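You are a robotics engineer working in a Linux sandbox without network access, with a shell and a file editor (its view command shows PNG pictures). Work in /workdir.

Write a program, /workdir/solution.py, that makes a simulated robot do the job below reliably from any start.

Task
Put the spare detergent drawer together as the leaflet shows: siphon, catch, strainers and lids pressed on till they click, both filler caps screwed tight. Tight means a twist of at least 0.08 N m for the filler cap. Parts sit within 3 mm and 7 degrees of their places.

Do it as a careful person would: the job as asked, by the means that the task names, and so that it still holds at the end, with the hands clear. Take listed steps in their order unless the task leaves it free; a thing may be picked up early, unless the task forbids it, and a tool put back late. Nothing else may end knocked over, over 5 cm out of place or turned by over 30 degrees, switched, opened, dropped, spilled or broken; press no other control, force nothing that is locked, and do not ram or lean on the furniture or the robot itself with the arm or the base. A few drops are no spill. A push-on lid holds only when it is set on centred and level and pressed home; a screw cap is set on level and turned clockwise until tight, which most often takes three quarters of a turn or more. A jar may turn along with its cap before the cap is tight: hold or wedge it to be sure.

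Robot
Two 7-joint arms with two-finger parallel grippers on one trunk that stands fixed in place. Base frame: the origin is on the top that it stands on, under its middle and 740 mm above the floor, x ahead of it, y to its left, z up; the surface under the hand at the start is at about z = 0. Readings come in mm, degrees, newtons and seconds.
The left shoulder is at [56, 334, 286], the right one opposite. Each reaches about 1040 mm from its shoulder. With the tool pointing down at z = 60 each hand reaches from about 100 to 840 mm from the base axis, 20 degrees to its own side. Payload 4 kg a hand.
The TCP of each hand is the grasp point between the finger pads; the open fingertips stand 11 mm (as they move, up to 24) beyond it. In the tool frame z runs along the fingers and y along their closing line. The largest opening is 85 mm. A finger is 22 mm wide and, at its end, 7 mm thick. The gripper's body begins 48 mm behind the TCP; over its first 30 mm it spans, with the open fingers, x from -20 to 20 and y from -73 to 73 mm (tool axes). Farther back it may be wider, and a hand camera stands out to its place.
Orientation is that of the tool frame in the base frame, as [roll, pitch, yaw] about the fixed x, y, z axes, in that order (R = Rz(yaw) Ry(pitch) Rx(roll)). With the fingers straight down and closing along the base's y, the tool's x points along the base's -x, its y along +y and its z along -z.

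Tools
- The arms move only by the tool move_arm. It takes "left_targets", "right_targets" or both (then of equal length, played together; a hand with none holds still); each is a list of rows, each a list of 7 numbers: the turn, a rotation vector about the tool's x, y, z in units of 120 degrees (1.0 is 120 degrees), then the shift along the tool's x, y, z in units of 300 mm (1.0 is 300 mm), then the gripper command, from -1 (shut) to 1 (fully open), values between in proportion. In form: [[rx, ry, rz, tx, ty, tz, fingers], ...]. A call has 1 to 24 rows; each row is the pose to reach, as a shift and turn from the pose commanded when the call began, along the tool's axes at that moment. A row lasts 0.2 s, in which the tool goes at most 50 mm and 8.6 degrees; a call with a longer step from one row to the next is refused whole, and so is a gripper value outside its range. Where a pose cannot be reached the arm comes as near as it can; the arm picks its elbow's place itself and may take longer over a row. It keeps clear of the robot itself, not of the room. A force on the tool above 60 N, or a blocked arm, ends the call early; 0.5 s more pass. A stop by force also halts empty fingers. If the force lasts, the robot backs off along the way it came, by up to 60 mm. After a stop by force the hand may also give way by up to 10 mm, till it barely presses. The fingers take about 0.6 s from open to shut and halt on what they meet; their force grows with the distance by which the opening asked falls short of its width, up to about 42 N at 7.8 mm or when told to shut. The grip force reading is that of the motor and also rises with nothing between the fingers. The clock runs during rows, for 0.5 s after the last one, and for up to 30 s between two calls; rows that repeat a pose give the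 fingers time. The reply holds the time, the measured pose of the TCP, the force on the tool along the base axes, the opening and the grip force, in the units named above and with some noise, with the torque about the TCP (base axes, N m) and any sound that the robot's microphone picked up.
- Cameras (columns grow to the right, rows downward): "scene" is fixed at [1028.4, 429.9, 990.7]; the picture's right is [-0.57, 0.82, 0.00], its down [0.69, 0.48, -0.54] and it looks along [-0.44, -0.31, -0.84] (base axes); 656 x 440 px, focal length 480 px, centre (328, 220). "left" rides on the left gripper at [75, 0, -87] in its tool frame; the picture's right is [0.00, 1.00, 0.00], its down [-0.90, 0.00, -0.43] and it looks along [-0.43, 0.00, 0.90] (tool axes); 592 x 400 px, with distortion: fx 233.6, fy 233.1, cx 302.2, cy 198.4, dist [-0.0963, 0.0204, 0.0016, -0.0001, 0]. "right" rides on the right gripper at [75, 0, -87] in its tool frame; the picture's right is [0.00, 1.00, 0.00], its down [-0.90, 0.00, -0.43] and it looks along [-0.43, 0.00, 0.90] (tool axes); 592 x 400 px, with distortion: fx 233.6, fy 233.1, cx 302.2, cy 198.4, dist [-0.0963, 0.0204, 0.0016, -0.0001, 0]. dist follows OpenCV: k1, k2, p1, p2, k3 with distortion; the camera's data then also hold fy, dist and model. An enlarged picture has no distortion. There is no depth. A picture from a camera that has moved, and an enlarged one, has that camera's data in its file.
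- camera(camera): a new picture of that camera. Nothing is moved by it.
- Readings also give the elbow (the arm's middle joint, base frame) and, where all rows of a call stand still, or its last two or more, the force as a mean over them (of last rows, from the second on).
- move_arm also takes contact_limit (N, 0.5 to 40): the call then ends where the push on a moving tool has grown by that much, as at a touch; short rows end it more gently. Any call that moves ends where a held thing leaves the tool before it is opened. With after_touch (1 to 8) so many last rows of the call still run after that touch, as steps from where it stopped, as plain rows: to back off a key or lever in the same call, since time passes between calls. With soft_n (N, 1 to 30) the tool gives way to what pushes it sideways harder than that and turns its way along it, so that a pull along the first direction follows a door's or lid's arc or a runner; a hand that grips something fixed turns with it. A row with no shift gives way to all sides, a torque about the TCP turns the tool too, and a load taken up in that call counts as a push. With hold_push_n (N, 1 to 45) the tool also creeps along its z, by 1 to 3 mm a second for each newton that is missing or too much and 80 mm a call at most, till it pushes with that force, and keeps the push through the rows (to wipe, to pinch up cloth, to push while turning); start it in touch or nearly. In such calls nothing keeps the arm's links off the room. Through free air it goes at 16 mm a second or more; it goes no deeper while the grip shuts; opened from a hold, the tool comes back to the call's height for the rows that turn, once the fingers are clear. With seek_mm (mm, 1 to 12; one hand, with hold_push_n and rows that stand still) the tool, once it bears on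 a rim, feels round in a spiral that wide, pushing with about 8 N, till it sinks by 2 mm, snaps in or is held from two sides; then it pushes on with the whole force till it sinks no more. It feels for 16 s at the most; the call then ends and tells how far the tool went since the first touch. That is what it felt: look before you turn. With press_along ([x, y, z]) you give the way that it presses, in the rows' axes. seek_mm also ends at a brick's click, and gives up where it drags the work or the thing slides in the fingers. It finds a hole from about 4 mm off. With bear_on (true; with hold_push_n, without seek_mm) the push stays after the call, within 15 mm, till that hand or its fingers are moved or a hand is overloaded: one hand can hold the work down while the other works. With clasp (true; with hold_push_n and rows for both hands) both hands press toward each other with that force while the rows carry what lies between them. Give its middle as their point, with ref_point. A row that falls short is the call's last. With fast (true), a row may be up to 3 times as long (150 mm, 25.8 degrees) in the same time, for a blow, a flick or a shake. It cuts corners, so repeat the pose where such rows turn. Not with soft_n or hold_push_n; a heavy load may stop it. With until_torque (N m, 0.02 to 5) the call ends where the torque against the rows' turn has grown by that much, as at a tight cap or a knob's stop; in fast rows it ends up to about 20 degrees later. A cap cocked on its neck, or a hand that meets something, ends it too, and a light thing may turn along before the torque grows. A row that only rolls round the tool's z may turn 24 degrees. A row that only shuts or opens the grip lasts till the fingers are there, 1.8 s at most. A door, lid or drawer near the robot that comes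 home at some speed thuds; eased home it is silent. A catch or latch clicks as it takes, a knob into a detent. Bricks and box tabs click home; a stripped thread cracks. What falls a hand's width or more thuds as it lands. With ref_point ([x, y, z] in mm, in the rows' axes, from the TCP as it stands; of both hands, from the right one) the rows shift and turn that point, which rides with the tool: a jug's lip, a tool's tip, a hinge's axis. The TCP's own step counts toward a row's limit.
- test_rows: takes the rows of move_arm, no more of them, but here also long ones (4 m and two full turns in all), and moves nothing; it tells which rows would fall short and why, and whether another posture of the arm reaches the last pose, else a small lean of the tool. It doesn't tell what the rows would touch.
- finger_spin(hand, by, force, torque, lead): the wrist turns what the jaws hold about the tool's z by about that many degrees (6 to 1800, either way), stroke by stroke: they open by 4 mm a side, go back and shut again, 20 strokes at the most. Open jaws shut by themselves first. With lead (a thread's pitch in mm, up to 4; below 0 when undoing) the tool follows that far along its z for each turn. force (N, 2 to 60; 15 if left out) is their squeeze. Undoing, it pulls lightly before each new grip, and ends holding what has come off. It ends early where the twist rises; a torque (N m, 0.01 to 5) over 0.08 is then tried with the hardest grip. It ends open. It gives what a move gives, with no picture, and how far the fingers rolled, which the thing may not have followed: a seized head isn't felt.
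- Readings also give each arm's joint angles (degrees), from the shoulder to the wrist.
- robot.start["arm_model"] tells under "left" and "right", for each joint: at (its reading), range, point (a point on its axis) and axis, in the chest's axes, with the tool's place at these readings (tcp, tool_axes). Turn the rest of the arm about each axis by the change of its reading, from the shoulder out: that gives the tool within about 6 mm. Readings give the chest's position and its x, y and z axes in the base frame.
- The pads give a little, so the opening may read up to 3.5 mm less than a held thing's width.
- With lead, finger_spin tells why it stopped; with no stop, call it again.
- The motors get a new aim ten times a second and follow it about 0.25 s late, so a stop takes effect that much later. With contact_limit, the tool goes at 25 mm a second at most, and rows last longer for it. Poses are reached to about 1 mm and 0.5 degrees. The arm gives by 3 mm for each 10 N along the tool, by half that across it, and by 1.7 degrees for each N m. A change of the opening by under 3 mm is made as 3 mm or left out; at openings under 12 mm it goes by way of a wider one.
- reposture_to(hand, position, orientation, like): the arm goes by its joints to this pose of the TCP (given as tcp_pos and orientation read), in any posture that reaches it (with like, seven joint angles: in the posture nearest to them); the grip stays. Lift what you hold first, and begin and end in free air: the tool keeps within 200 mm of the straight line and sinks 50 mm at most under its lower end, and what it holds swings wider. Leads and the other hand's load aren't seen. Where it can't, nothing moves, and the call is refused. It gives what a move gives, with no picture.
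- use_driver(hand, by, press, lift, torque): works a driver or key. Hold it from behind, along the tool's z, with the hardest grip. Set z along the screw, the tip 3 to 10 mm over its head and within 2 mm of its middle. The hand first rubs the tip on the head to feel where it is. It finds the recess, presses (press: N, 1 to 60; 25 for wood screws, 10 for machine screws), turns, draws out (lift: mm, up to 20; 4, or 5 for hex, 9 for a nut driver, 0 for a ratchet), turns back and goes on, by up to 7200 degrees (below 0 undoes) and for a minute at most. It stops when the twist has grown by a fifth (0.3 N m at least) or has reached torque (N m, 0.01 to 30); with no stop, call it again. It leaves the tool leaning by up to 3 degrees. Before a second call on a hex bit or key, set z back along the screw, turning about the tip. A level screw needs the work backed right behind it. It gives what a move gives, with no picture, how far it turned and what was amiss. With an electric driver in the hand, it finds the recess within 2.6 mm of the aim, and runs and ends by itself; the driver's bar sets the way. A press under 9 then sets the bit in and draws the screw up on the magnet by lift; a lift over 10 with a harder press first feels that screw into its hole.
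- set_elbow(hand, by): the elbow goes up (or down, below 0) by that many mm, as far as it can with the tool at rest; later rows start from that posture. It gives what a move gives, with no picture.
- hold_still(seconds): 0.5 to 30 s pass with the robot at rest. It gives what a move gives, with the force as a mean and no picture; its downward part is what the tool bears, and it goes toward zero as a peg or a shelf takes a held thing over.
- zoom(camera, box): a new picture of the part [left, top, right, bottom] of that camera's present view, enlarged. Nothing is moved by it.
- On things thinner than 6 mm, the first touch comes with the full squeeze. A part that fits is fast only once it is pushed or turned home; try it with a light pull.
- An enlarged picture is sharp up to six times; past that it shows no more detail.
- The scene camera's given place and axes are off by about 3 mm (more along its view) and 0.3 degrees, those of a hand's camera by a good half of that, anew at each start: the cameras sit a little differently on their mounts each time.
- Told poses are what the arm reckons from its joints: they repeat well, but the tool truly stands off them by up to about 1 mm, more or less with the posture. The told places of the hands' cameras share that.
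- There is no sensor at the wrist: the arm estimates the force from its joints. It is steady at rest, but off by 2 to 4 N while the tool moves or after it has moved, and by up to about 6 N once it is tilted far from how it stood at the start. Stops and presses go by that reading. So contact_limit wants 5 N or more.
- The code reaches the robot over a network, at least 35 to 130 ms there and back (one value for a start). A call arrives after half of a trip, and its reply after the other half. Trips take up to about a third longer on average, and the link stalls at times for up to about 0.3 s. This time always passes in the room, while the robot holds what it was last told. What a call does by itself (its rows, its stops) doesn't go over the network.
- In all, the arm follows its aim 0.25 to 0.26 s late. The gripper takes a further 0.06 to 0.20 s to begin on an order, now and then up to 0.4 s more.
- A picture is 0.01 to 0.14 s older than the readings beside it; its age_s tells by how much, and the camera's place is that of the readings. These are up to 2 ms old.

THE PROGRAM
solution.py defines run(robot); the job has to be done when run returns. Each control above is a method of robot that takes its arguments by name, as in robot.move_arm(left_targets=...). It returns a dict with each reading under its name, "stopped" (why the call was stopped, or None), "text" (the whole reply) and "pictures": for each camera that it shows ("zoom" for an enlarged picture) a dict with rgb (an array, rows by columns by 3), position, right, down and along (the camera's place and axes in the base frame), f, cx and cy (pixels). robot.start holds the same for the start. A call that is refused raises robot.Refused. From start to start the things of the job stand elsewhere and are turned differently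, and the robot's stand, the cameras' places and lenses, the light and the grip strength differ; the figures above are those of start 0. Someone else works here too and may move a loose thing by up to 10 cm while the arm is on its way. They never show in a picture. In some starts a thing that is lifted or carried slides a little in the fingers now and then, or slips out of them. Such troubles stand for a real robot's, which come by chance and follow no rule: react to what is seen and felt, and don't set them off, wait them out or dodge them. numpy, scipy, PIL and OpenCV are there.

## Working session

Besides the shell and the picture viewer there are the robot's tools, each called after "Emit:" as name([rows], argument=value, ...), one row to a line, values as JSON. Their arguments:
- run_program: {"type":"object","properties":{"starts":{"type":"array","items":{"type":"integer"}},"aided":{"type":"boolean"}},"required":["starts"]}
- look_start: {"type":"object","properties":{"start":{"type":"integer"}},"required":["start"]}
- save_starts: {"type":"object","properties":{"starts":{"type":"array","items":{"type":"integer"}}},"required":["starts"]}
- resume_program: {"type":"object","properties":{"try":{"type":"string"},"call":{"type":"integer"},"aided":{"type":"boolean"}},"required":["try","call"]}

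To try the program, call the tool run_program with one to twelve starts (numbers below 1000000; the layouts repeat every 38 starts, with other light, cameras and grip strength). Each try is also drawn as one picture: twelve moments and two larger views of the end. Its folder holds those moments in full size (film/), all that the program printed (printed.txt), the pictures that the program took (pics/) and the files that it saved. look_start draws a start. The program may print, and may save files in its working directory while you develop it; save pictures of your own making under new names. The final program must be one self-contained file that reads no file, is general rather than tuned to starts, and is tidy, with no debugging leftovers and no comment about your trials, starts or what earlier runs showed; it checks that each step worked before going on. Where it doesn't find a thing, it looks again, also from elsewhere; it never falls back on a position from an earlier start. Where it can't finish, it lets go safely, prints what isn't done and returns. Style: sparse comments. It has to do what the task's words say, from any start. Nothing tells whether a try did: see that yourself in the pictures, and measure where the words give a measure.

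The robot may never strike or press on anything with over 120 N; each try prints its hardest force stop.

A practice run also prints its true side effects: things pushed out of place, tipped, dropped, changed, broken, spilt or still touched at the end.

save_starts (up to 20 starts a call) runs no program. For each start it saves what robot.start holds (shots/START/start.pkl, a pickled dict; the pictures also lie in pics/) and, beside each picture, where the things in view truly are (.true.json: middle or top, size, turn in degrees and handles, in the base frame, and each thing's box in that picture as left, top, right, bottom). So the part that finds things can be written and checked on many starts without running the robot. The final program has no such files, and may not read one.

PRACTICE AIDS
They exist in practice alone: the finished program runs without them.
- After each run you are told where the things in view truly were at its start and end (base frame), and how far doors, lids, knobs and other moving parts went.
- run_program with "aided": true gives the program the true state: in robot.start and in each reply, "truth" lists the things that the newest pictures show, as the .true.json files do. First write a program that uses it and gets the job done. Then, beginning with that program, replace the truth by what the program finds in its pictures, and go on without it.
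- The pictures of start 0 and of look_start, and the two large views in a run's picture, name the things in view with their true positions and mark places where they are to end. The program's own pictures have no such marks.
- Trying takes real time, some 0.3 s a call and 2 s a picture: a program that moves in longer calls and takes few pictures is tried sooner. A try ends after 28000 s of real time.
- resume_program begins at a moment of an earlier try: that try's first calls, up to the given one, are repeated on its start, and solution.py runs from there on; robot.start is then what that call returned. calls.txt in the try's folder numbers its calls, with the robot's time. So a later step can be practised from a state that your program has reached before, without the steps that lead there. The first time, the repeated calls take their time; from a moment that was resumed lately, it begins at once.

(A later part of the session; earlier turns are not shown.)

Emit:
run_program(starts=[547,519,520,521,522,523,524,525,526,527,528,529])

```text
start 547: the program ran to its end; ended at 855 s after 632 calls; force stops 0; side effects: none; picture: runs/062_start547/film.png
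truly, at the start (base frame, mm): detergent drawer tray middle [284.0, 306.0, 23.0], turned -101.0 degrees; powder flap middle [442.0, 492.0, 32.0], turned -68.0 degrees; drawer front middle [459.0, 178.0, 37.0], turned 101.0 degrees; detergent tank middle [305.0, 453.0, 30.0], turned -89.0 degrees; softener tank middle [239.0, 99.0, 30.0], turned 166.0 degrees; siphon cap middle [78.0, 93.0, 11.0], turned 175.0 degrees; release catch middle [522.0, 569.0, 9.0], turned -126.0 degrees; strainer middle [326.0, 612.0, 9.0], turned 171.0 degrees; detergent tank lid middle [63.0, 541.0, 11.0], turned -151.0 degrees; filler cap middle [240.0, 688.0, 8.0], turned -169.0 degrees; strainer middle [99.0, 217.0, 9.0], turned 62.0 degrees; softener tank lid middle [486.0, -34.0, 11.0], turned -127.0 degrees; filler cap middle [359.0, 77.0, 8.0], turned 69.0 degrees; catch block middle [428.0, 630.0, 9.0], turned -90.0 degrees; dish brush middle [648.0, 830.0, 20.0], turned -82.0 degrees; leaflet middle [623.0, 292.0, 133.0], turned -89.0 degrees
truly, at the end (base frame, mm): detergent drawer tray middle [296.0, 309.0, 23.0], turned -110.0 degrees; powder flap middle [295.0, 309.0, 36.0], turned -110.0 degrees; drawer front middle [188.0, 348.0, 38.0], turned -110.0 degrees; detergent tank middle [323.0, 359.0, 34.0], turned -110.0 degrees; softener tank middle [260.0, 262.0, 34.0], turned 69.0 degrees; siphon cap middle [352.0, 229.0, 36.0], turned 160.0 degrees; release catch middle [388.0, 276.0, 45.0], turned -111.0 degrees; strainer middle [323.0, 359.0, 32.0], turned 70.0 degrees; detergent tank lid middle [323.0, 359.0, 69.0], turned 70.0 degrees; filler cap middle [323.0, 359.0, 78.0], turned -6.0 degrees; softener tank lid middle [260.0, 262.0, 69.0], turned -111.0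 degrees; filler cap middle [260.0, 262.0, 78.0], turned -124.0 degrees; catch block middle [428.0, 630.0, 9.0], turned -90.0 degrees; leaflet middle [623.0, 292.0, 133.0], turned -89.0 degrees
The drawer is put together.

start 519: the program ran to its end; ended at 862 s after 627 calls; force stops 0; side effects: none; picture: runs/062_start519/film.png
truly, at the start (base frame, mm): detergent drawer tray middle [325.0, 0.0, 23.0], turned -90.0 degrees; powder flap middle [337.0, 378.0, 32.0], turned 4.0 degrees; drawer front middle [435.0, -226.0, 37.0], turned 16.0 degrees; detergent tank middle [304.0, 150.0, 30.0], turned -90.0 degrees; softener tank middle [422.0, -441.0, 30.0], turned -74.0 degrees; siphon cap middle [267.0, -229.0, 11.0], turned 138.0 degrees; release catch middle [394.0, 275.0, 9.0], turned 69.0 degrees; strainer middle [469.0, 132.0, 9.0], turned 80.0 degrees; detergent tank lid middle [255.0, 278.0, 11.0], turned -83.0 degrees; filler cap middle [120.0, 1.0, 8.0], turned -14.0 degrees; strainer middle [459.0, -133.0, 9.0], turned 69.0 degrees; softener tank lid middle [248.0, -133.0, 11.0], turned 95.0 degrees; filler cap middle [510.0, -331.0, 8.0], turned -170.0 degrees; leaflet middle [615.0, 80.0, 133.0], turned -89.0 degrees; catch block middle [428.0, 330.0, 9.0], turned -90.0 degrees
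truly, at the end (base frame, mm): detergent drawer tray middle [330.0, 13.0, 23.0], turned -97.0 degrees; powder flap middle [328.0, 13.0, 36.0], turned -97.0 degrees; drawer front middle [216.0, 27.0, 38.0], turned -97.0 degrees; detergent tank middle [345.0, 68.0, 34.0], turned -97.0 degrees; softener tank middle [306.0, -40.0, 34.0], turned -97.0 degrees; siphon cap middle [403.0, -52.0, 36.0], turned -156.0 degrees; release catch middle [427.0, 2.0, 45.0], turned 83.0 degrees; strainer middle [345.0, 68.0, 32.0], turned 82.0 degrees; detergent tank lid middle [345.0, 68.0, 69.0], turned -97.0 degrees; filler cap middle [345.0, 68.0, 78.0], turned 175.0 degrees; strainer middle [306.0, -40.0, 32.0], turned 173.0 degrees; softener tank lid middle [306.0, -40.0, 69.0], turned 83.0 degrees; filler cap middle [306.0, -40.0, 78.0], turned 34.0 degrees; leaflet middle [615.0, 80.0, 133.0], turned -89.0 degrees; catch block middle [428.0, 330.0, 9.0], turned -90.0 degrees; dish brush middle [648.0, 530.0, 20.0], turned -82.0 degrees
The drawer is put together.

start 520: the program ran to its end; ended at 921 s after 697 calls; force stops 0; side effects: none; picture: runs/062_start520/film.png
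truly, at the start (base frame, mm): detergent drawer tray middle [346.0, 99.0, 23.0], turned -97.0 degrees; powder flap middle [484.0, 227.0, 32.0], turned -4.0 degrees; drawer front middle [431.0, -289.0, 37.0], turned -103.0 degrees; detergent tank middle [288.0, 250.0, 30.0], turned -84.0 degrees; softener tank middle [259.0, -49.0, 30.0], turned -93.0 degrees; siphon cap middle [444.0, -125.0, 11.0], turned 45.0 degrees; release catch middle [161.0, 387.0, 9.0], turned 68.0 degrees; strainer middle [181.0, 510.0, 9.0], turned 82.0 degrees; detergent tank lid middle [319.0, 328.0, 11.0], turned -89.0 degrees; filler cap middle [310.0, 452.0, 8.0], turned 42.0 degrees; strainer middle [349.0, -186.0, 9.0], turned -170.0 degrees; softener tank lid middle [205.0, -151.0, 11.0], turned -91.0 degrees; filler cap middle [310.0, -343.0, 8.0], turned 36.0 degrees; leaflet middle [645.0, 107.0, 133.0], turned -84.0 degrees; catch block middle [428.0, 430.0, 9.0], turned -90.0 degrees; dish brush middle [648.0, 630.0, 20.0], turned -82.0 degrees
truly, at the end (base frame, mm): detergent drawer tray middle [353.0, 106.0, 23.0], turned -107.0 degrees; powder flap middle [350.0, 107.0, 36.0], turned -107.0 degrees; drawer front middle [242.0, 140.0, 38.0], turned -107.0 degrees; detergent tank middle [376.0, 158.0, 34.0], turned -107.0 degrees; softener tank middle [319.0, 58.0, 34.0], turned -108.0 degrees; siphon cap middle [413.0, 29.0, 36.0], turned -17.0 degrees; release catch middle [445.0, 78.0, 45.0], turned 73.0 degrees; detergent tank lid middle [376.0, 158.0, 69.0], turned -107.0 degrees; filler cap middle [376.0, 158.0, 78.0], turned 160.0 degrees; softener tank lid middle [319.0, 58.0, 69.0], turned -108.0 degrees; filler cap middle [319.0, 58.0, 78.0], turned 169.0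 degrees; catch block middle [428.0, 430.0, 9.0], turned -90.0 degrees; leaflet middle [645.0, 107.0, 133.0], turned -84.0 degrees
The drawer is put together.

start 521: the program ran to its end; ended at 942 s after 698 calls; force stops 0; side effects: none; picture: runs/062_start521/film.png
truly, at the start (base frame, mm): detergent drawer tray middle [325.0, 100.0, 23.0], turned -90.0 degrees; powder flap middle [137.0, 432.0, 32.0], turned -56.0 degrees; drawer front middle [423.0, -90.0, 37.0], turned -90.0 degrees; detergent tank middle [126.0, 112.0, 30.0], turned -24.0 degrees; softener tank middle [230.0, -41.0, 30.0], turned -96.0 degrees; siphon cap middle [493.0, -230.0, 11.0], turned 113.0 degrees; release catch middle [253.0, 276.0, 9.0], turned -66.0 degrees; strainer middle [209.0, 483.0, 9.0], turned -162.0 degrees; detergent tank lid middle [395.0, 273.0, 11.0], turned -94.0 degrees; filler cap middle [376.0, 553.0, 8.0], turned 88.0 degrees; softener tank lid middle [303.0, -176.0, 11.0], turned -95.0 degrees; filler cap middle [278.0, -282.0, 8.0], turned -157.0 degrees; catch block middle [428.0, 430.0, 9.0], turned -90.0 degrees; dish brush middle [648.0, 630.0, 20.0], turned -82.0 degrees; leaflet middle [628.0, 99.0, 133.0], turned -87.0 degrees
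truly, at the end (base frame, mm): detergent drawer tray middle [322.0, 106.0, 23.0], turned -95.0 degrees; powder flap middle [321.0, 106.0, 36.0], turned -95.0 degrees; drawer front middle [208.0, 118.0, 38.0], turned -95.0 degrees; detergent tank middle [336.0, 161.0, 34.0], turned -95.0 degrees; softener tank middle [299.0, 52.0, 34.0], turned -96.0 degrees; siphon cap middle [397.0, 43.0, 36.0], turned 174.0 degrees; release catch middle [419.0, 97.0, 45.0], turned 85.0 degrees; detergent tank lid middle [336.0, 161.0, 69.0], turned -95.0 degrees; filler cap middle [336.0, 161.0, 78.0], turned -172.0 degrees; softener tank lid middle [299.0, 52.0, 69.0], turned -96.0 degrees; filler cap middle [299.0, 52.0, 78.0], turned 47.0 degrees; leaflet middle [628.0, 99.0, 133.0], turned -87.0 degrees; catch block middle [428.0, 430.0, 9.0], turned -90.0 degrees
The drawer is put together.

start 522: the program ran to its end; ended at 1044 s after 817 calls; force stops 0; side effects: none; picture: runs/062_start522/film.png
truly, at the start (base frame, mm): detergent drawer tray middle [269.0, -337.0, 23.0], turned -94.0 degrees; powder flap middle [59.0, -84.0, 32.0], turned -124.0 degrees; drawer front middle [448.0, -380.0, 37.0], turned -98.0 degrees; detergent tank middle [269.0, -186.0, 30.0], turned -79.0 degrees; softener tank middle [306.0, -579.0, 30.0], turned 157.0 degrees; siphon cap middle [159.0, -705.0, 11.0], turned 19.0 degrees; release catch middle [355.0, -105.0, 9.0], turned 18.0 degrees; strainer middle [-17.0, -86.0, 9.0], turned 87.0 degrees; detergent tank lid middle [210.0, 61.0, 11.0], turned -26.0 degrees; filler cap middle [22.0, -199.0, 8.0], turned 98.0 degrees; strainer middle [279.0, -766.0, 9.0], turned 7.0 degrees; softener tank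 lid middle [78.0, -591.0, 11.0], turned -145.0 degrees; filler cap middle [444.0, -708.0, 8.0], turned 169.0 degrees; catch block middle [378.0, -20.0, 9.0], turned -90.0 degrees; leaflet middle [610.0, -320.0, 133.0], turned -90.0 degrees; dish brush middle [598.0, 180.0, 20.0], turned -82.0 degrees
truly, at the end (base frame, mm): detergent drawer tray middle [268.0, -312.0, 23.0], turned -112.0 degrees; powder flap middle [266.0, -311.0, 36.0], turned 67.0 degrees; drawer front middle [161.0, -269.0, 38.0], turned -112.0 degrees; detergent tank middle [297.0, -263.0, 34.0], turned -112.0 degrees; softener tank middle [229.0, -358.0, 34.0], turned 68.0 degrees; siphon cap middle [320.0, -395.0, 36.0], turned -82.0 degrees; release catch middle [357.0, -349.0, 45.0], turned 68.0 degrees; detergent tank lid middle [297.0, -263.0, 69.0], turned -112.0 degrees; filler cap middle [297.0, -263.0, 78.0], turned -29.0 degrees; softener tank lid middle [229.0, -358.0, 69.0], turned -112.0 degrees; filler cap middle [229.0, -358.0, 78.0], turned 116.0 degrees; catch block middle [378.0, -20.0, 9.0], turned -90.0 degrees
The drawer is put together.

start 523: the program ran to its end; ended at 954 s after 719 calls; force stops 0; side effects: none; picture: runs/062_start523/film.png
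truly, at the start (base frame, mm): detergent drawer tray middle [289.0, 268.0, 23.0], turned -87.0 degrees; powder flap middle [544.0, 557.0, 32.0], turned -159.0 degrees; drawer front middle [396.0, 66.0, 37.0], turned 74.0 degrees; detergent tank middle [356.0, 448.0, 30.0], turned -117.0 degrees; softener tank middle [113.0, 111.0, 30.0], turned 98.0 degrees; siphon cap middle [309.0, 12.0, 11.0], turned -69.0 degrees; release catch middle [427.0, 608.0, 9.0], turned 16.0 degrees; strainer middle [136.0, 613.0, 9.0], turned -136.0 degrees; detergent tank lid middle [10.0, 508.0, 11.0], turned -41.0 degrees; filler cap middle [207.0, 414.0, 8.0], turned 22.0 degrees; strainer middle [339.0, -119.0, 9.0], turned 78.0 degrees; softener tank lid middle [171.0, -158.0, 11.0], turned -169.0 degrees; filler cap middle [248.0, -149.0, 8.0], turned 52.0 degrees; catch block middle [378.0, 580.0, 9.0], turned -90.0 degrees; leaflet middle [566.0, 282.0, 133.0], turned -90.0 degrees; dish brush middle [598.0, 780.0, 20.0], turned -82.0 degrees
truly, at the end (base frame, mm): detergent drawer tray middle [288.0, 278.0, 23.0], turned -96.0 degrees; powder flap middle [286.0, 278.0, 36.0], turned 84.0 degrees; drawer front middle [173.0, 290.0, 38.0], turned -96.0 degrees; detergent tank middle [301.0, 333.0, 34.0], turned -96.0 degrees; softener tank middle [264.0, 224.0, 34.0], turned 84.0 degrees; siphon cap middle [362.0, 214.0, 36.0], turned 84.0 degrees; release catch middle [384.0, 268.0, 45.0], turned 84.0 degrees; detergent tank lid middle [301.0, 333.0, 69.0], turned -96.0 degrees; filler cap middle [301.0, 333.0, 78.0], turned -74.0 degrees; softener tank lid middle [264.0, 224.0, 69.0], turned -96.0 degrees; filler cap middle [264.0, 224.0, 78.0], turned -151.0 degrees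; catch block middle [378.0, 580.0, 9.0], turned -90.0 degrees; leaflet middle [566.0, 282.0, 133.0], turned -90.0 degrees; dish brush middle [598.0, 780.0, 20.0], turned -82.0 degrees
The drawer is put together.

start 524: the program ran to its end; ended at 975 s after 691 calls; force stops 0; side effects: none; picture: runs/062_start524/film.png
truly, at the start (base frame, mm): detergent drawer tray middle [325.0, 0.0, 23.0], turned -90.0 degrees; powder flap middle [236.0, 367.0, 32.0], turned -120.0 degrees; drawer front middle [475.0, -89.0, 37.0], turned -94.0 degrees; detergent tank middle [330.0, 154.0, 30.0], turned -88.0 degrees; softener tank middle [194.0, -195.0, 30.0], turned -34.0 degrees; siphon cap middle [387.0, -327.0, 11.0], turned 120.0 degrees; release catch middle [558.0, 163.0, 9.0], turned 103.0 degrees; strainer middle [134.0, 230.0, 9.0], turned 133.0 degrees; detergent tank lid middle [276.0, 264.0, 11.0], turned 108.0 degrees; filler cap middle [505.0, 301.0, 8.0], turned -136.0 degrees; softener tank lid middle [361.0, -214.0, 11.0], turned 122.0 degrees; filler cap middle [284.0, -411.0, 8.0], turned 46.0 degrees; catch block middle [428.0, 330.0, 9.0], turned -90.0 degrees; leaflet middle [651.0, -88.0, 133.0], turned -93.0 degrees
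truly, at the end (base frame, mm): detergent drawer tray middle [332.0, 1.0, 23.0], turned -98.0 degrees; powder flap middle [330.0, 1.0, 36.0], turned 82.0 degrees; drawer front middle [217.0, 17.0, 38.0], turned -98.0 degrees; detergent tank middle [348.0, 56.0, 34.0], turned -98.0 degrees; softener tank middle [306.0, -52.0, 34.0], turned -99.0 degrees; siphon cap middle [403.0, -65.0, 36.0], turned -113.0 degrees; release catch middle [428.0, -12.0, 45.0], turned 82.0 degrees; detergent tank lid middle [348.0, 56.0, 69.0], turned 82.0 degrees; filler cap middle [348.0, 56.0, 78.0], turned 37.0 degrees; softener tank lid middle [306.0, -52.0, 69.0], turned 81.0 degrees; filler cap middle [306.0, -52.0, 78.0], turned -128.0 degrees; catch block middle [428.0, 330.0, 9.0], turned -90.0 degrees; dish brush middle [648.0, 530.0, 20.0], turned -82.0 degrees; leaflet middle [651.0, -88.0, 133.0], turned -93.0 degrees
The drawer is put together.

start 525: the program ran to its end; ended at 871 s after 628 calls; force stops 0; side effects: none; picture: runs/062_start525/film.png
truly, at the start (base frame, mm): detergent drawer tray middle [309.0, -77.0, 23.0], turned -92.0 degrees; powder flap middle [91.0, 35.0, 32.0], turned 48.0 degrees; drawer front middle [473.0, -158.0, 37.0], turned 92.0 degrees; detergent tank middle [460.0, 94.0, 30.0], turned -180.0 degrees; softener tank middle [211.0, -236.0, 30.0], turned 97.0 degrees; siphon cap middle [100.0, -227.0, 11.0], turned 114.0 degrees; release catch middle [315.0, 102.0, 9.0], turned 30.0 degrees; strainer middle [219.0, 45.0, 9.0], turned -179.0 degrees; detergent tank lid middle [169.0, 222.0, 11.0], turned 103.0 degrees; filler cap middle [414.0, 287.0, 8.0], turned 8.0 degrees; strainer middle [360.0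, -223.0, 9.0], turned -99.0 degrees; softener tank lid middle [401.0, -511.0, 11.0], turned 58.0 degrees; filler cap middle [309.0, -310.0, 8.0], turned -16.0 degrees; leaflet middle [645.0, -150.0, 133.0], turned -91.0 degrees; catch block middle [428.0, 230.0, 9.0], turned -90.0 degrees; dish brush middle [648.0, 430.0, 20.0], turned -82.0 degrees
truly, at the end (base frame, mm): detergent drawer tray middle [309.0, -96.0, 23.0], turned -101.0 degrees; powder flap middle [307.0, -95.0, 36.0], turned 79.0 degrees; drawer front middle [195.0, -75.0, 38.0], turned -101.0 degrees; detergent tank middle [327.0, -42.0, 34.0], turned -101.0 degrees; softener tank middle [280.0, -148.0, 34.0], turned 78.0 degrees; siphon cap middle [376.0, -167.0, 36.0], turned -27.0 degrees; release catch middle [404.0, -115.0, 45.0], turned -101.0 degrees; detergent tank lid middle [327.0, -42.0, 69.0], turned 79.0 degrees; filler cap middle [327.0, -42.0, 78.0], turned 160.0 degrees; strainer middle [280.0, -148.0, 32.0], turned -139.0 degrees; softener tank lid middle [280.0, -148.0, 69.0], turned 78.0 degrees; filler cap middle [280.0, -148.0, 78.0], turned 153.0 degrees; catch block middle [428.0, 230.0, 9.0], turned -90.0 degrees
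The drawer is put together.

start 526: the program ran to its end; ended at 601 s after 562 calls; force stops 0; side effects: none; picture: runs/062_start526/film.png
truly, at the start (base frame, mm): detergent drawer tray middle [395.0, -156.0, 23.0], turned -37.0 degrees; powder flap middle [61.0, 114.0, 32.0], turned 74.0 degrees; drawer front middle [440.0, -561.0, 37.0], turned 81.0 degrees; detergent tank middle [242.0, -100.0, 30.0], turned -48.0 degrees; softener tank middle [455.0, -366.0, 30.0], turned -36.0 degrees; siphon cap middle [551.0, -246.0, 11.0], turned 147.0 degrees; release catch middle [110.0, -246.0, 9.0], turned 21.0 degrees; strainer middle [210.0, -274.0, 9.0], turned 120.0 degrees; detergent tank lid middle [210.0, -17.0, 11.0], turned -40.0 degrees; filler cap middle [138.0, 32.0, 8.0], turned 111.0 degrees; strainer middle [298.0, -317.0, 9.0], turned 135.0 degrees; softener tank lid middle [697.0, -419.0, 11.0], turned 74.0 degrees; filler cap middle [379.0, -467.0, 8.0], turned -109.0 degrees; leaflet middle [565.0, 16.0, 133.0], turned -46.0 degrees; catch block middle [211.0, 112.0, 9.0], turned -45.0 degrees
truly, at the end (base frame, mm): detergent drawer tray middle [395.0, -154.0, 23.0], turned -37.0 degrees; powder flap middle [393.0, -156.0, 36.0], turned -37.0 degrees; drawer front middle [440.0, -561.0, 37.0], turned 81.0 degrees; detergent tank middle [242.0, -100.0, 30.0], turned -48.0 degrees; softener tank middle [455.0, -366.0, 30.0], turned -36.0 degrees; siphon cap middle [488.0, -124.0, 36.0], turned -55.0 degrees; release catch middle [453.0, -76.0, 45.0], turned 144.0 degrees; strainer middle [210.0, -274.0, 9.0], turned 120.0 degrees; detergent tank lid middle [210.0, -17.0, 11.0], turned -40.0 degrees; filler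 cap middle [138.0, 32.0, 8.0], turned 111.0 degrees; strainer middle [298.0, -317.0, 9.0], turned 135.0 degrees; softener tank lid middle [697.0, -419.0, 11.0], turned 74.0 degrees; filler cap middle [379.0, -467.0, 8.0], turned -109.0 degrees; catch block middle [211.0, 112.0, 9.0], turned -45.0 degrees; leaflet middle [565.0, 16.0, 133.0], turned -46.0 degrees
Stopped: the detergent tank does not get to its place.
Not done: detergent tank, softener tank, strainer of the detergent tank, strainer of the softener tank, detergent lid, softener lid, filler cap of the detergent lid, filler cap of the softener lid, drawer front.

start 527: the program ran to its end; ended at 918 s after 682 calls; force stops 0; side effects: none; picture: runs/062_start527/film.png
truly, at the start (base frame, mm): detergent drawer tray middle [284.0, -197.0, 23.0], turned -86.0 degrees; powder flap middle [92.0, -14.0, 32.0], turned 42.0 degrees; drawer front middle [410.0, -520.0, 37.0], turned 13.0 degrees; detergent tank middle [326.0, -35.0, 30.0], turned -87.0 degrees; softener tank middle [299.0, -345.0, 30.0], turned -86.0 degrees; siphon cap middle [253.0, -504.0, 11.0], turned -97.0 degrees; release catch middle [213.0, 192.0, 9.0], turned -61.0 degrees; strainer middle [222.0, 113.0, 9.0], turned -72.0 degrees; detergent tank lid middle [304.0, 38.0, 11.0], turned -90.0 degrees; filler cap middle [161.0, -13.0, 8.0], turned 17.0 degrees; strainer middle [240.0, -620.0, 9.0], turned 3.0 degrees; softener tank lid middle [159.0, -429.0, 11.0], turned -165.0 degrees; filler cap middle [479.0, -317.0, 8.0], turned -124.0 degrees; catch block middle [428.0, 130.0, 9.0], turned -90.0 degrees; leaflet middle [646.0, -120.0, 133.0], turned -87.0 degrees; dish brush middle [648.0,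 330.0, 20.0], turned -82.0 degrees
truly, at the end (base frame, mm): detergent drawer tray middle [307.0, -200.0, 23.0], turned -93.0 degrees; powder flap middle [305.0, -200.0, 36.0], turned 87.0 degrees; drawer front middle [192.0, -194.0, 38.0], turned -93.0 degrees; detergent tank middle [318.0, -144.0, 34.0], turned -93.0 degrees; softener tank middle [286.0, -255.0, 34.0], turned -94.0 degrees; siphon cap middle [384.0, -261.0, 36.0], turned 72.0 degrees; release catch middle [404.0, -206.0, 45.0], turned -93.0 degrees; detergent tank lid middle [318.0, -144.0, 69.0], turned -93.0 degrees; filler cap middle [318.0, -144.0, 78.0], turned -119.0 degrees; softener tank lid middle [286.0, -255.0, 69.0], turned -94.0 degrees; filler cap middle [286.0, -255.0, 78.0], turned 71.0 degrees; catch block middle [428.0, 130.0, 9.0], turned -90.0 degrees; dish brush middle [648.0, 330.0, 20.0], turned -82.0 degrees; leaflet middle [646.0, -120.0, 133.0], turned -87.0 degrees
The drawer is put together.

start 528: the program ran to its end; ended at 861 s after 647 calls; force stops 0; side effects: none; picture: runs/062_start528/film.png
truly, at the start (base frame, mm): detergent drawer tray middle [309.0, 122.0, 23.0], turned -89.0 degrees; powder flap middle [90.0, 421.0, 32.0], turned 9.0 degrees; drawer front middle [443.0, -231.0, 37.0], turned -85.0 degrees; detergent tank middle [319.0, 270.0, 30.0], turned -91.0 degrees; softener tank middle [146.0, -105.0, 30.0], turned 96.0 degrees; siphon cap middle [274.0, -28.0, 11.0], turned 103.0 degrees; release catch middle [499.0, 174.0, 9.0], turned -57.0 degrees; strainer middle [192.0, 519.0, 9.0], turned -169.0 degrees; detergent tank lid middle [334.0, 343.0, 11.0], turned -92.0 degrees; filler cap middle [409.0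, 538.0, 8.0], turned -82.0 degrees; softener tank lid middle [309.0, -294.0, 11.0], turned 172.0 degrees; filler cap middle [119.0, -256.0, 8.0], turned -159.0 degrees; catch block middle [428.0, 430.0, 9.0], turned -90.0 degrees; dish brush middle [648.0, 630.0, 20.0], turned -82.0 degrees; leaflet middle [646.0, 179.0, 133.0], turned -87.0 degrees
truly, at the end (base frame, mm): detergent drawer tray middle [316.0, 112.0, 23.0], turned -101.0 degrees; powder flap middle [314.0, 113.0, 36.0], turned -101.0 degrees; drawer front middle [203.0, 134.0, 38.0], turned -101.0 degrees; detergent tank middle [334.0, 166.0, 34.0], turned -101.0 degrees; softener tank middle [289.0, 60.0, 34.0], turned 79.0 degrees; siphon cap middle [385.0, 42.0, 36.0], turned -11.0 degrees; release catch middle [412.0, 94.0, 45.0], turned 79.0 degrees; strainer middle [334.0, 166.0, 32.0], turned 78.0 degrees; detergent tank lid middle [334.0, 166.0, 69.0], turned -101.0 degrees; filler cap middle [334.0, 166.0, 78.0], turned 59.0 degrees; softener tank lid middle [289.0, 60.0, 69.0], turned -101.0 degrees; filler cap middle [289.0, 60.0, 78.0], turned 9.0 degrees; leaflet middle [646.0, 179.0, 133.0], turned -87.0 degrees; catch block middle [428.0, 430.0, 9.0], turned -90.0 degrees
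The drawer is put together.

start 529: the program ran to its end; ended at 986 s after 725 calls; force stops 0; side effects: none; picture: runs/062_start529/film.png
truly, at the start (base frame, mm): detergent drawer tray middle [315.0, -98.0, 23.0], turned -3.0 degrees; powder flap middle [372.0, 90.0, 32.0], turned 162.0 degrees; drawer front middle [159.0, -447.0, 37.0], turned 159.0 degrees; detergent tank middle [257.0, 305.0, 30.0], turned -83.0 degrees; softener tank middle [122.0, -80.0, 30.0], turned 24.0 degrees; siphon cap middle [303.0, -546.0, 11.0], turned -173.0 degrees; release catch middle [470.0, 197.0, 9.0], turned -4.0 degrees; strainer middle [443.0, 260.0, 9.0], turned 132.0 degrees; detergent tank lid middle [205.0, 157.0, 11.0], turned 71.0 degrees; filler cap middle [445.0, 131.0, 8.0], turned 90.0 degrees; strainer middle [142.0, -257.0, 9.0], turned 85.0 degrees; softener tank lid middle [317.0, -311.0, 11.0], turned -97.0 degrees; filler cap middle [452.0, -286.0, 8.0], turned -129.0 degrees; dish brush middle [598.0, 380.0, 20.0], turned -82.0 degrees; leaflet middle [604.0, -203.0, 133.0], turned -90.0 degrees; catch block middle [378.0, 180.0, 9.0], turned -90.0 degrees
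truly, at the end (base frame, mm): detergent drawer tray middle [310.0, -85.0, 23.0], turned -16.0 degrees; powder flap middle [310.0, -87.0, 36.0], turned 164.0 degrees; drawer front middle [277.0, -196.0, 38.0], turned -16.0 degrees; detergent tank middle [258.0, -61.0, 34.0], turned 164.0 degrees; softener tank middle [360.0, -118.0, 34.0], turned -16.0 degrees; release catch middle [337.0, 8.0, 45.0], turned 164.0 degrees; strainer middle [360.0, -118.0, 32.0], turned 74.0 degrees; detergent tank lid middle [258.0, -61.0, 69.0], turned -16.0 degrees; filler cap middle [258.0, -61.0, 78.0], turned -122.0 degrees; softener tank lid middle [360.0, -118.0, 69.0], turned -16.0 degrees; filler cap middle [360.0, -118.0, 78.0], turned 64.0 degrees; leaflet middle [604.0, -203.0, 133.0], turned -90.0 degrees; catch block middle [378.0, 180.0, 9.0], turned -90.0 degrees
The drawer is put together.
```

```bash
cd /workdir && ./trb 062 2>&1 | cut -c1-200 | tail -40; tail -60 runs/062_start526/log.txt | cut -c1-200; ls runs/062_start526 | head -30
```

```text
== 062_start519  861.7 cpu 85.7652
== 062_start520  920.9 cpu 117.485
 816.4 drawer front has slipped from the right hand
== 062_start521  941.9 cpu 122.317
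 88.9 powder flap sticks on its way in
 269.4 detergent tank has slipped from the right hand
== 062_start522 1043.8 cpu 158.229
 97.8 powder flap has slipped from the left hand
 258.2 siphon cap has slipped from the left hand
 483.8 strainer softener tank has slipped from the right hand
== 062_start523  954.4 cpu 123.103
== 062_start524  974.8 cpu 123.115
 97.1 left hand did not arrive: stopped in row 1 (left hand): the force on the tool changed by as much as was 
== 062_start525  871.0 cpu 113.958
== 062_start526  600.8 cpu 122.542
 180.3 siphon cap has slipped from the left hand
 599.4 detergent tank does not get to its place
== 062_start527  917.6 cpu 118.587
 853.0 drawer front has slipped from the right hand
== 062_start528  861.3 cpu 117.874
== 062_start529  986.3 cpu 100.471
 889.8 drawer front sticks on its way in
 934.0 drawer front sticks on its way in
== 062_start547  855.3 cpu 86.1966
 835.8 left hand did not arrive: stopped in row 5 (left hand): the force on the tool changed by as much as was
 424.2 #408 make_way left
 432.1    scan right detergent t:+0.90 d=[ 1.6 -1.   0. ] a=0
 437.9    fit54 low s=0.86 w=0.86 d=[-0.  -0.5  0. ]
 439.0 #419 take detergent tank cost 4 left
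 439.0 #419 make_way right
 445.8    scan left detergent t:+0.94 d=[-1.7  1.3 -0.1] a=180
 445.8 #427 take detergent tank cost 15 right
 445.8 #427 make_way left
 453.2    scan right detergent t:+0.98 d=[2.8 0.1 0. ] a=0
 458.7    fit55 low s=0.83 w=0.80 d=[-0.9 -0.9 -0.1]
 459.8 #438 take detergent tank cost 4 left
 459.8 #438 make_way right
 466.7    scan left detergent t:+0.94 d=[-1.7  0.9 -0.1] a=179
 466.7 #446 take detergent tank cost 15 right
 466.7 #446 make_way left
 475.2    scan right detergent t:+0.97 d=[ 2.6 -0.6  0.1] a=0
 480.8    fit56 low s=0.83 w=0.83 d=[-0.8 -0.8 -0.1]
 481.9 #457 take detergent tank cost 4 left
 481.9 #457 make_way right
 488.8    scan left detergent t:+0.94 d=[-1.7  1.3  0.2] a=180
 488.8 #465 take detergent tank cost 15 right
 488.8 #465 make_way left
 497.4    scan right detergent t:+0.98 d=[3.  0.5 0. ] a=0
 502.9    fit57 low s=0.79 w=0.79 d=[-1.5 -1.6 -0. ]
 504.0 #476 take detergent tank cost 4 left
 504.0 #476 make_way right
 510.3    scan left detergent t:+0.94 d=[-1.5  1.3 -0. ] a=180
 510.3 #484 take detergent tank cost 15 right
 510.3 #484 make_way left
 518.0    scan right detergent t:+0.98 d=[3.  0.3 0.1] a=0
 523.5    fit58 low s=0.80 w=0.80 d=[-1.6 -1.8  0. ]
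 524.6 #495 take detergent tank cost 4 left
 524.6 #495 make_way right
 530.9    scan left detergent t:+0.93 d=[-1.5  1.8 -0.1] a=180
 530.9 #502 take detergent tank cost 15 right
 530.9 #502 make_way left
 538.6    scan right detergent t:+0.89 d=[ 3.2 -0.   0.1] a=180
 538.6 #509 take detergent tank cost 4 left
 538.6 #509 make_way right
 546.8    scan left detergent t:+0.94 d=[-3.3 -0.3 -0.1] a=180
 546.8 #516 take detergent tank cost 15 right
 546.8 #516 make_way left
 555.2    scan right detergent t:+0.89 d=[2.9 0.3 0.1] a=180
 555.2 #523 take detergent tank cost 4 left
 555.2 #523 make_way right
 562.9    scan left detergent t:+0.94 d=[-2.9 -0.  -0. ] a=180
 562.9 #531 take detergent tank cost 15 right
 562.9 #531 make_way left
 570.6    scan right detergent t:+0.98 d=[ 2.8 -0.   0. ] a=0
 576.2    fit59 low s=0.79 w=0.79 d=[-1.3 -1.8 -0. ]
 577.3 #542 take detergent tank cost 4 left
 577.3 #542 make_way right
 584.2    scan left detergent t:+0.93 d=[-1.5  1.7 -0.1] a=180
 584.2 #550 take detergent tank cost 15 right
 584.2 #550 make_way left
 592.9    scan right detergent t:+0.98 d=[ 2.9 -0.1  0. ] a=0
 598.4    fit60 low s=0.79 w=0.79 d=[-1.4 -1.5 -0. ]
 599.4   TROUBLE the detergent tank does not get to its place
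 599.4 #561 withdraw
 600.8 cpu 122.542576679
calls.txt
film
film.png
fit001.jpg
fit002.jpg
fit003.jpg
fit004.jpg
fit005.jpg
fit006.jpg
fit007.jpg
fit008.jpg
fit009.jpg
fit010.jpg
fit011.jpg
fit012.jpg
fit013.jpg
fit014.jpg
fit015.jpg
fit016.jpg
fit017.jpg
fit018.jpg
fit019.jpg
fit020.jpg
fit021.jpg
fit022.jpg
fit023.jpg
fit024.jpg
fit025.jpg
fit026.jpg
fit027.jpg
```

```bash
cd /workdir && cat src/f_plan.py
```

```text
# ---------------------------------------------------------------- free space and routes

TRAVEL = 98.0  # height that clears every part
OVERHEAD = Boxes(*zip(block(3000, (-150, 2000), (810, 1500)).box))
SWIVELS = np.array([-50.0, -30, -15, 0, 15, 30, 50])


def lowest(boxes):
    return -boxes.beyond(-Z[None])[:, 0]


def raised(tools, height):
    """Tool poses lifted by a height, on a way that is square to the fingers' closing line."""
    up = Z - tools[..., :3, 1] * tools[..., 2:3, 1]
    return shifted(tools, np.asarray(height)[..., None] * up / up[..., 2:])


class Room:
    """What is known to stand in the way."""

    def __init__(self, hands, leaflet, things):
        self.hands, self.leaflet, self.things = hands, leaflet, things
        self.clutter, self.table = [], [hand.arm.shoulder[:2] for hand in hands]
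        lean = turn(Y, -13.8)
        mast = [block((-118, 68), 58, (78, 102)), block((-230, -50), 160, (720, 920)),
                Solid(block(38, 38, (0, 680)).points @ lean.T + (-12, 0, 95), axes=lean)]
        self.mast = Shape(mast + [lathe([(110, 0), (110, 80)])], step=200)
        self.fixtures = Boxes(*zip(*(solid.box for solid in mast))) + balls([(0, 0, z) for z in (10, 35, 60)], 53)
        for hand in hands:
            column = [np.r_[hand.arm.shoulder[:2], z] for z in range(10, 240, 30)]
            self.fixtures += balls(column + [hand.arm.shoulder], [50] * len(column) + [70])
        self.floor_plan = np.empty((0, 2))
        for hand in hands:
            self.widen(hand.arm.shoulder[None], 110)
            self.widen(hand.body(hand.q).poses[0, :, :3, 3], 75)

    def widen(self, points, radius):
        """Walls lie outside the convex outline of all that stands in the room."""
        discs = (points[:, None, :2] + circle(2 * radius, 0, sides=12)[:, :2]).reshape(-1, 2)
        hull = ConvexHull(np.r_[self.floor_plan, discs])
        self.floor_plan = hull.points[hull.vertices]
        self.outward, self.extent = np.c_[hull.equations[:, :2], np.zeros(len(hull.equations))], -hull.equations[:, 2]

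    def take_in(self, thing):
        """A thing that lies on the table shows that there is table, and room round it."""
        if thing is self.leaflet:
            self.widen(apply(thing.T, thing.shape.corners), 1)
        elif thing.tumbled:
            back = self.leaflet.T[:3, 1]  # it may have rolled right up to the wall there
            excess = max(thing.middle @ back + 90 - (self.floor_plan @ back[:2]).max(), 0)
            if thing.trust > SURE:
                self.widen(thing.middle[None] - excess * back, 90)
        else:
            self.widen(thing.middle[None], 90 if thing.last_seen is not None else 130)
            self.table.append(thing.middle[:2])

    def wall_gap(self, boxes, bold=True):
        """The gap to that outline; if bold, it lies farther out on the side from which the leaflet is read."""
        leeway = 130 * (1 - self.outward @ self.leaflet.T[:3, 1]) if bold and self.leaflet.known else 0
        return (self.extent + leeway - boxes.beyond(self.outward)).min(1)

    def tall(self):
        """The robot's own trunk, the leaflet, and the room above it, where a shelf may hang on the wall."""
        if not self.leaflet.known:
            return self.fixtures + OVERHEAD.at(pose(p=-1000 * Y))
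        return self.fixtures + (self.leaflet.shape.boxes.at(np.eye(4), 6) + OVERHEAD).at(self.leaflet.T)

    def obstacles(self, *without, clutter=True):
        standing = [t for t in self.things if t.known and t not in without and not t.carried]
        return sum([t.shape.boxes.at(t.T) for t in standing] + self.clutter * clutter, self.tall())

    def screens(self, without=()):
        """The shapes and poses of what may hide a thing from a camera."""
        known = [t for t in self.things + [self.leaflet] if t.known and t not in without]
        return [(t.shape, t.T) for t in known] + [(self.mast, np.eye(4))]

    def gap(self, hand, q, fixed):
        body = hand.body(q)
        return np.minimum.reduce([body.gap(fixed), self.wall_gap(body) + 15, lowest(body) - 70])

    def other_arm(self, hand, margin):
        body = hand.other.body(hand.other.q)
        return Boxes(body.poses[0], body.half, body.margin + margin)

    def postures(self, hand, tools, ends=None):
        """Cost and joint angles of the best posture for each tool pose, from which its end can be reached."""
        arm, count = hand.arm, len(tools)
        swivel = np.tile(SWIVELS, count)
        cost, q = 0.012 * np.abs(swivel), None
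        for T in (tools,) if ends is None else (ends, tools):
            last, q = q, arm.postures(np.repeat(T, len(SWIVELS), 0), swivel)
            room = np.minimum(arm.room(q), np.minimum(q[:, 3], np.abs(q[:, 5])) - 6)
            cost += np.where(room < 4, np.inf, 0.004 * np.maximum(22 - room, 0) ** 2)
            cost[np.abs(q - (q if last is None else last))[:, 3:].max(1) > 60] = np.inf
            live = np.flatnonzero(np.isfinite(cost))
            if len(live):
                links = arm.links(q[live])[0]
                gap = np.minimum.reduce([links.gap(self.tall()), self.wall_gap(links), lowest(links) - 80])
                cost[live] += np.where(gap < 0, np.inf, 0.03 * np.maximum(15 - gap, 0) ** 2)
                cost[live] -= 0.03 * np.minimum(self.wall_gap(links, False), 0)
            gap = gripper_boxes(40).at(T).gap(self.fixtures, 30.0)
            risk = np.where(gap < (-3 if T is tools else -20), np.inf, 0.012 * (30 - gap) ** 2)
            for missed in hand.missed:
                apart = np.linalg.norm(T[:, :3, 3] - missed[:3, 3], axis=1) / 70 + angle_between(T, missed) / 40
                risk += 8 * np.exp(-apart ** 2)
            cost += np.repeat(risk, len(SWIVELS))
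        cost += 0.004 * np.abs(q - hand.q).max(1)
        best = cost.reshape(count, -1).argmin(1) + len(SWIVELS) * np.arange(count)
        return cost[best], q[best]

    def route(self, hand, goal):
        """Postures to pass through on the way to the goal, or None: a lazy search over via points."""
        arm, fixed = hand.arm, self.obstacles() + self.other_arm(hand, 15)
        ends = np.array([hand.q, goal])
        end_gaps, end_tools = self.gap(hand, ends, fixed), arm.forward(ends)[2]
        if end_gaps[1] < -3:
            return None
        random = np.random.default_rng(0)
        raised = [arm.follow(ends, shifted(end_tools, height * Z), 6)[0] for height in (60, 150, 280)]
        between = ends[0] + random.uniform(size=(150, 1)) * (ends[1] - ends[0])
        between += random.normal(size=(150, 7)) * (20, 15, 15, 20, 20, 20, 15) - (0, 10, 0, 15, 0, 0, 0)
        vias = np.vstack(raised + [ends * (1, 0, 1, 0.8, 1, 1, 1), between])
        nodes = np.r_[ends, vias[(arm.room(vias) > 5) & (self.gap(hand, vias, fixed) > 14)][:45]]
        lengths = np.abs(nodes[:, None] - nodes).max(-1) + 20
        checked = set()

        def is_clear(a, b):
            path = nodes[a] + np.linspace(0, 1, int(lengths[a, b] / 1.5))[:, None] * (nodes[b] - nodes[a])
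            away = np.linalg.norm(arm.forward(path)[2][:, None, :3, 3] - end_tools[:, :3, 3], axis=-1)
            return (self.gap(hand, path, fixed) > np.minimum(14, (end_gaps - 2 + 0.15 * away).min(1))).all()

        while len(checked) < 200:
            before, chain = dijkstra(lengths, indices=0, return_predecessors=True)[1], [1]
            if before[1] < 0:
                break
            while chain[0]:
                chain.insert(0, before[chain[0]])
            for a, b in zip(chain, chain[1:]):
                if (a, b) not in checked:
                    checked.add((a, b))
                    if not is_clear(a, b):
                        lengths[a, b] = lengths[b, a] = 0
                        break
            else:
                return nodes[chain[1:]]
        return None

    def refuges(self, hand, avoid):
        """High postures of a hand, on its own side, that keep well away from some boxes; the nearest first."""
        random = np.random.default_rng(0)
        upright = random.uniform((-170, -20, 0, 20, 0, 50, 0), (170, 20, 0, 100, 0, 100, 0), (1500, 7))
        q = hand.q + random.uniform(size=upright.shape) ** 0.7 * (upright - hand.q) * (1, 1, 1, 1, 1, 1, 0)
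        q = np.clip(q, hand.arm.limits[:, 0] + 12, hand.arm.limits[:, 1] - 12)
        q = q[(self.gap(hand, q, self.tall()) > 14) & (lowest(hand.body(q)) > 200)]
        gap = hand.body(q).gap(avoid, 120.0)
        side = hand.arm.forward(q)[2][:, 1, 3] * np.sign(hand.arm.shoulder[1])
        cost = np.abs(q - hand.q).max(1) - 1.2 * gap + 6 * np.maximum(25 - gap, 0) + 0.5 * np.maximum(120 - side, 0)
        return q[np.argsort(cost)]


# ---------------------------------------------------------------- choosing grasps

def cheapest(costs, count):
    order = np.argsort(costs)[:count]
    return order[np.isfinite(costs[order])]


def feasible(offers, limit=np.inf):
    return any((offer.cost < limit).any() for offer in offers)


class Offers:
    """For each grasp of a thing at a pose: what it costs a hand, over all symmetric turns of the thing."""

    def __init__(self, room, hand, thing, T, grasps, tilt_cost=0.025, most_tilt=61, squeeze=0.0):
        turns = T @ thing.kind.symmetries
        tools = turns[:, None] @ grasps.poses
        tilt = np.degrees(np.arccos(np.clip(-tools[..., 2, 2], -1, 1)))
        cost, rise = np.where(tilt < most_tilt, tilt_cost * tilt, np.inf), np.zeros(tilt.shape)
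        obstacles, slack = room.obstacles(thing), 0 if grasps is thing.kind.grasps else 2.5
        foot = lowest(thing.shape.boxes.at(turns)).max()
        for width in np.unique(grasps.widths):
            live = np.nonzero(np.isfinite(cost) & (grasps.widths == width))
            if len(live[0]):
                gripper = gripper_boxes(width).at(tools[live])
                low = lowest(gripper)
                gap = np.minimum(gripper.gap(obstacles), room.wall_gap(gripper) + 4 * slack)
                narrow = 1.5 * np.exp(-gap.clip(-3) / 2.5) + 8 * (gap < -slack)
                cost[live] += np.where(np.minimum(gap + squeeze, low - 0.2) < -slack, np.inf, narrow)
                rise[live] = TRAVEL - np.minimum(low, foot)
        live, self.q = np.nonzero(np.isfinite(cost)), np.zeros(cost.shape + (7,))
        if len(live[0]):
            extra, self.q[live] = room.postures(hand, raised(tools[live], rise[live]), tools[live])
            cost[live] += extra
        best = cost.argmin(0), np.arange(len(grasps.poses))
        self.hand, self.grasps, self.cost = hand, grasps, cost[best]
        self.turn, self.rise, self.q = thing.kind.symmetries[best[0]], rise[best], self.q[best]


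class Leg:
    """The next stretch of a part's way: which hand and grasp, and where it goes from there."""

    def __init__(self, cost, take, index, give=None, target=None, meeting=None):
        self.cost, self.take, self.index, self.give = cost, take, index, give
        self.target, self.meeting = target, meeting


def best_leg(legs):
    return min((leg for leg in legs if leg and np.isfinite(leg.cost)), key=lambda leg: leg.cost, default=None)


class Planner:
    """Finds a way to a part's seat: straight, by way of the other hand, or by way of the table."""

    HANDOVER, RELAY, DEAD_END = 7.0, 12.0, 100.0

    def __init__(self, room, part, failures=0):
        self.room, self.part, self.failures = room, part, failures
        # random extra costs, so that other grasps are tried after a failure
        self.whims = np.random.default_rng(failures).uniform(0, min(failures, 4) * 1.5, len(part.kind.grasps.costs))
        self.seats = {hand: self.at_seat(hand, part.kind.grasps) for hand in room.hands}

    def takes(self):
        part = self.part
        return self.in_hand(part.base) if part.carried else self.at_rest(part.T, PLAY - LEAST_PLAY)

    def can_seat(self, awkward=15):
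        """Whether a hand reaches the seat; an awkward reach counts only at every other attempt."""
        return feasible(self.seats.values(), np.inf if self.failures % 2 else awkward)

    def can_take(self, T=None):
        """Whether a hand can take the part, here or at a pose; awkward grasps are given up if they keep failing."""
        limit = 25 if self.failures > 3 and self.failures % 2 == 0 else np.inf
        return feasible(self.takes if T is None else self.at_rest(T), limit)

    def at_seat(self, hand, grasps):
        most_tilt = 10 if self.part.joint == 'screw' else 55
        return Offers(self.room, hand, self.part, self.part.home, grasps, 0.08, most_tilt)

    def at_rest(self, T, squeeze=0.0):
        room, part = self.room, self.part
        offers = [Offers(room, hand, part, T, part.kind.grasps, squeeze=squeeze) for hand in room.hands]
        for offer in offers:
            offer.cost = offer.cost + offer.grasps.costs + self.whims
        return offers

    def in_hand(self, hand):
        """The grasp that a hand truly has, as an offer."""
        grasps = Grasps([(inverse(self.part.local), int(round(hand.opening)), 0.0)])
        return [types.SimpleNamespace(hand=hand, grasps=grasps, cost=np.zeros(1))]

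    def next_leg(self, by_table=False):
        best = self.onward(self.takes, True)
        least = min(take.cost.min() for take in self.takes)
        if by_table:
            best = best_leg(self.relays(True)) or best
        elif best is None or best.cost > least + self.RELAY + 8:
            best = best_leg([best, *self.relays()])
        if best is None or best.cost > self.DEAD_END:
            best = best_leg([best, *self.relays(True)])
        if best is None:
            raise Trouble(f'there is no way to bring the {self.part.name} to its place')
        return best

    def onward(self, takes, with_meeting):
        """The best leg that goes straight to the seat or into the other hand."""
        legs = []
        for take in takes:
            own = take.grasps is not self.part.kind.grasps
            give = self.at_seat(take.hand, take.grasps) if own else self.seats[take.hand]
            cost = take.cost + give.cost + 0.5 * take.grasps.costs
            legs.append(Leg(cost.min(), take, cost.argmin(), give))
        best = best_leg(legs)
        pairs = sorted((pair for take in takes for pair in self.pairs(take)), key=lambda pair: pair[0])
        for cost, take, index, grasp, width in pairs[:10]:
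            if best and cost >= best.cost:
                break
            meeting = self.meeting(take, index, grasp, width) if with_meeting else True
            if meeting:
                return Leg(cost, take, index, meeting=meeting)
        return best

    def pairs(self, take):
        """Grasps for the two hands that leave each other room and do not quite face each other."""
        seat, turns = self.seats[take.hand.other], self.part.kind.symmetries
        turns = turns[::max(1, len(turns) // 4)] if len(take.cost) > 1 else turns
        second = seat.cost + 1.5 * seat.grasps.costs + self.whims
        best = cheapest(second, 24)
        for width in np.unique(seat.grasps.widths[best]):
            rows = best[seat.grasps.widths[best] == width]
            grasps = (turns @ seat.grasps.poses[rows, None]).reshape(-1, 4, 4)
            for i in cheapest(take.cost, 24):
                own = take.grasps.poses[i]
                gap = gripper_boxes(width).at(grasps).gap(gripper_boxes(take.grasps.widths[i]).at(own))
                facing = np.degrees(np.arccos(np.clip(grasps[:, :3, 2] @ own[:3, 2], -1, 1)))
                cost = np.repeat(second[rows], len(turns)) + 3 * np.exp(-gap / 4) + 0.1 * np.maximum(facing - 125, 0)
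                for k in np.flatnonzero((gap > 1.5) & (facing < 153)):
                    yield self.HANDOVER + take.cost[i] + cost[k], take, i, grasps[k], width

    def meeting(self, take, index, grasp, width):
        """Postures in which the second hand can come to its grasp on the part that the first one holds."""
        room, first, second = self.room, take.hand, take.hand.other
        own = take.grasps.poses[index]
        turns = Rotation.random(2500, random_state=0).as_matrix()
        turns = turns[((turns @ own[:3, 2])[:, 2] < -0.1) & ((turns @ grasp[:3, 2])[:, 2] < -0.1)]
        if not len(turns):
            return None
        held = np.tile(np.eye(4), (len(turns), 1, 1))
        held[:, :3, :3] = turns
        held[:, :3, 3] = np.random.default_rng(0).uniform((170, -180, 150), (460, 180, 300), (len(turns), 3))
        giving, taking = held @ own, held @ grasp
        cost_a, qa = room.postures(first, giving, giving @ pose(p=-70 * Z))
        cost_b, qb = room.postures(second, taking @ pose(p=-70 * Z), taking)
        cost, obstacles = cost_a + cost_b + 0.01 * held[:, 2, 3], room.obstacles(self.part)
        for k in cheapest(cost, 60):
            a = gripper_boxes(take.grasps.widths[index]).at(giving[k]) + self.part.shape.boxes.at(held[k])
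            b = gripper_boxes(width).at(taking[k])
            links_a, links_b = first.arm.links(qa[k])[0], second.arm.links(qb[k])[0]
            apart = min(links_b.gap(Boxes(links_a.poses[0], links_a.half, links_a.margin) + a), links_a.gap(b))
            if min(apart, (a + b).gap(obstacles), lowest(a + b) - 85, room.wall_gap(a + b)) > 15:
                return types.SimpleNamespace(giving=giving[k], first=qa[k], second=qb[k], grasp=grasp, width=width)
        return None

    def free_spots(self, obstacles, radius, count):
        """Roomy spots on the table that both hands reach."""
        room = self.room
        footprint = Delaunay(np.array(room.table))
        spots = np.array(list(itertools.product(range(120, 640, 20), range(-440, 441, 20), [0])), float)
        spots = spots[footprint.find_simplex(spots[:, :2]) >= 0]
        space = balls(spots[:, None] + 20 * Z, 0).gap(obstacles, 150.0) - radius
        far = np.max([np.linalg.norm(spots - hand.arm.shoulder * (1, 1, 0), axis=1) for hand in room.hands], 0)
        worth = np.minimum(space, 70) - 0.4 * np.maximum(far - 480, 0)
        worth[space <= -0.5 * radius] = -np.inf
        for _ in range(count):
            spot = spots[worth.argmax()]
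            worth[np.linalg.norm(spots - spot, axis=1) < 110] = -np.inf
            yield spot

    def has_room(self, T, gap=12):
        return self.part.shape.boxes.at(T).gap(self.room.obstacles(self.part)).min() > gap

    def carry(self, T, most_tilt=61):
        """The best leg that takes the part to a pose."""
        legs = []
        for take in self.takes:
            give = Offers(self.room, take.hand, self.part, T, take.grasps, most_tilt=most_tilt)
            cost = take.cost + give.cost + self.RELAY
            legs.append(Leg(cost.min(), take, cost.argmin(), give, T))
        return best_leg(legs)

    def relays(self, any_way=False):
        """Legs that set the part down on a free spot from which it is easier to go on."""
        part, kind = self.part, self.part.kind
        lying = min(kind.rests, key=lambda rest: np.abs(rest[2, :3] @ kind.symmetries[:, :3, :3]
                                                        - part.T[2, :3]).sum(1).min())
        rests = [lying] + [rest for rest in kind.rests if rest is not lying and (rest[2, 2] > 0.99 or any_way)]
        for spot, rest in itertools.product(self.free_spots(self.room.obstacles(part), part.shape.reach, 3), rests):
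            for yaw in range(0, 360 // kind.turns if rest[2, 2] > 0.99 else 360, 60):
                T = pose(turn(Z, yaw), spot) @ rest
                if self.has_room(T) and (leg := self.carry(T)):
                    onward = self.onward(self.at_rest(T), False)
                    leg.cost += onward.cost if onward else self.DEAD_END
                    yield leg

    def pouring(self, stood):
        """A leg to a free spot, the tool poses that tip a vessel over one end there, and the spot."""
        room, shape = self.room, self.part.shape
        spots = np.roll(list(self.free_spots(room.obstacles() + shape.boxes.at(stood), 60, 8)), -self.failures, 0)
        for low, spot, pitch, end in itertools.product((30, 75), spots, (140, 125), (shape.low[1], shape.high[1])):
            tipping = np.array([pose(turn(X, np.sign(end) * (less - pitch)), height * Z)
                                for less, height in ((60, TRAVEL + 60), (60, low + 20), (30, low + 10), (0, low))])
            ways = [pose(turn(Z, yaw), spot) @ tipping @ pose(p=(0, -end, -shape.high[2])) for yaw in range(0, 360, 20)]
            legs = [(self.carry(way[-1], 86), way) for way in ways if self.has_room(way)]
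            for leg, way in sorted((pair for pair in legs if pair[0]), key=lambda pair: pair[0].cost):
                give, i = leg.give, leg.index
                tools = way @ give.turn[i] @ give.grasps.poses[i]
                q, reached = give.hand.arm.follow(np.tile(give.q[i], (len(way), 1)), tools, 8)
                body = give.hand.arm.links(q)[0] + gripper_boxes(give.grasps.widths[i]).at(tools)
                if reached.all() and np.minimum(body.gap(room.obstacles(self.part)), room.wall_gap(body)).min() > 8:
                    return leg, tools, spot
        raise Trouble(f'the {self.part.name} cannot be emptied')
```

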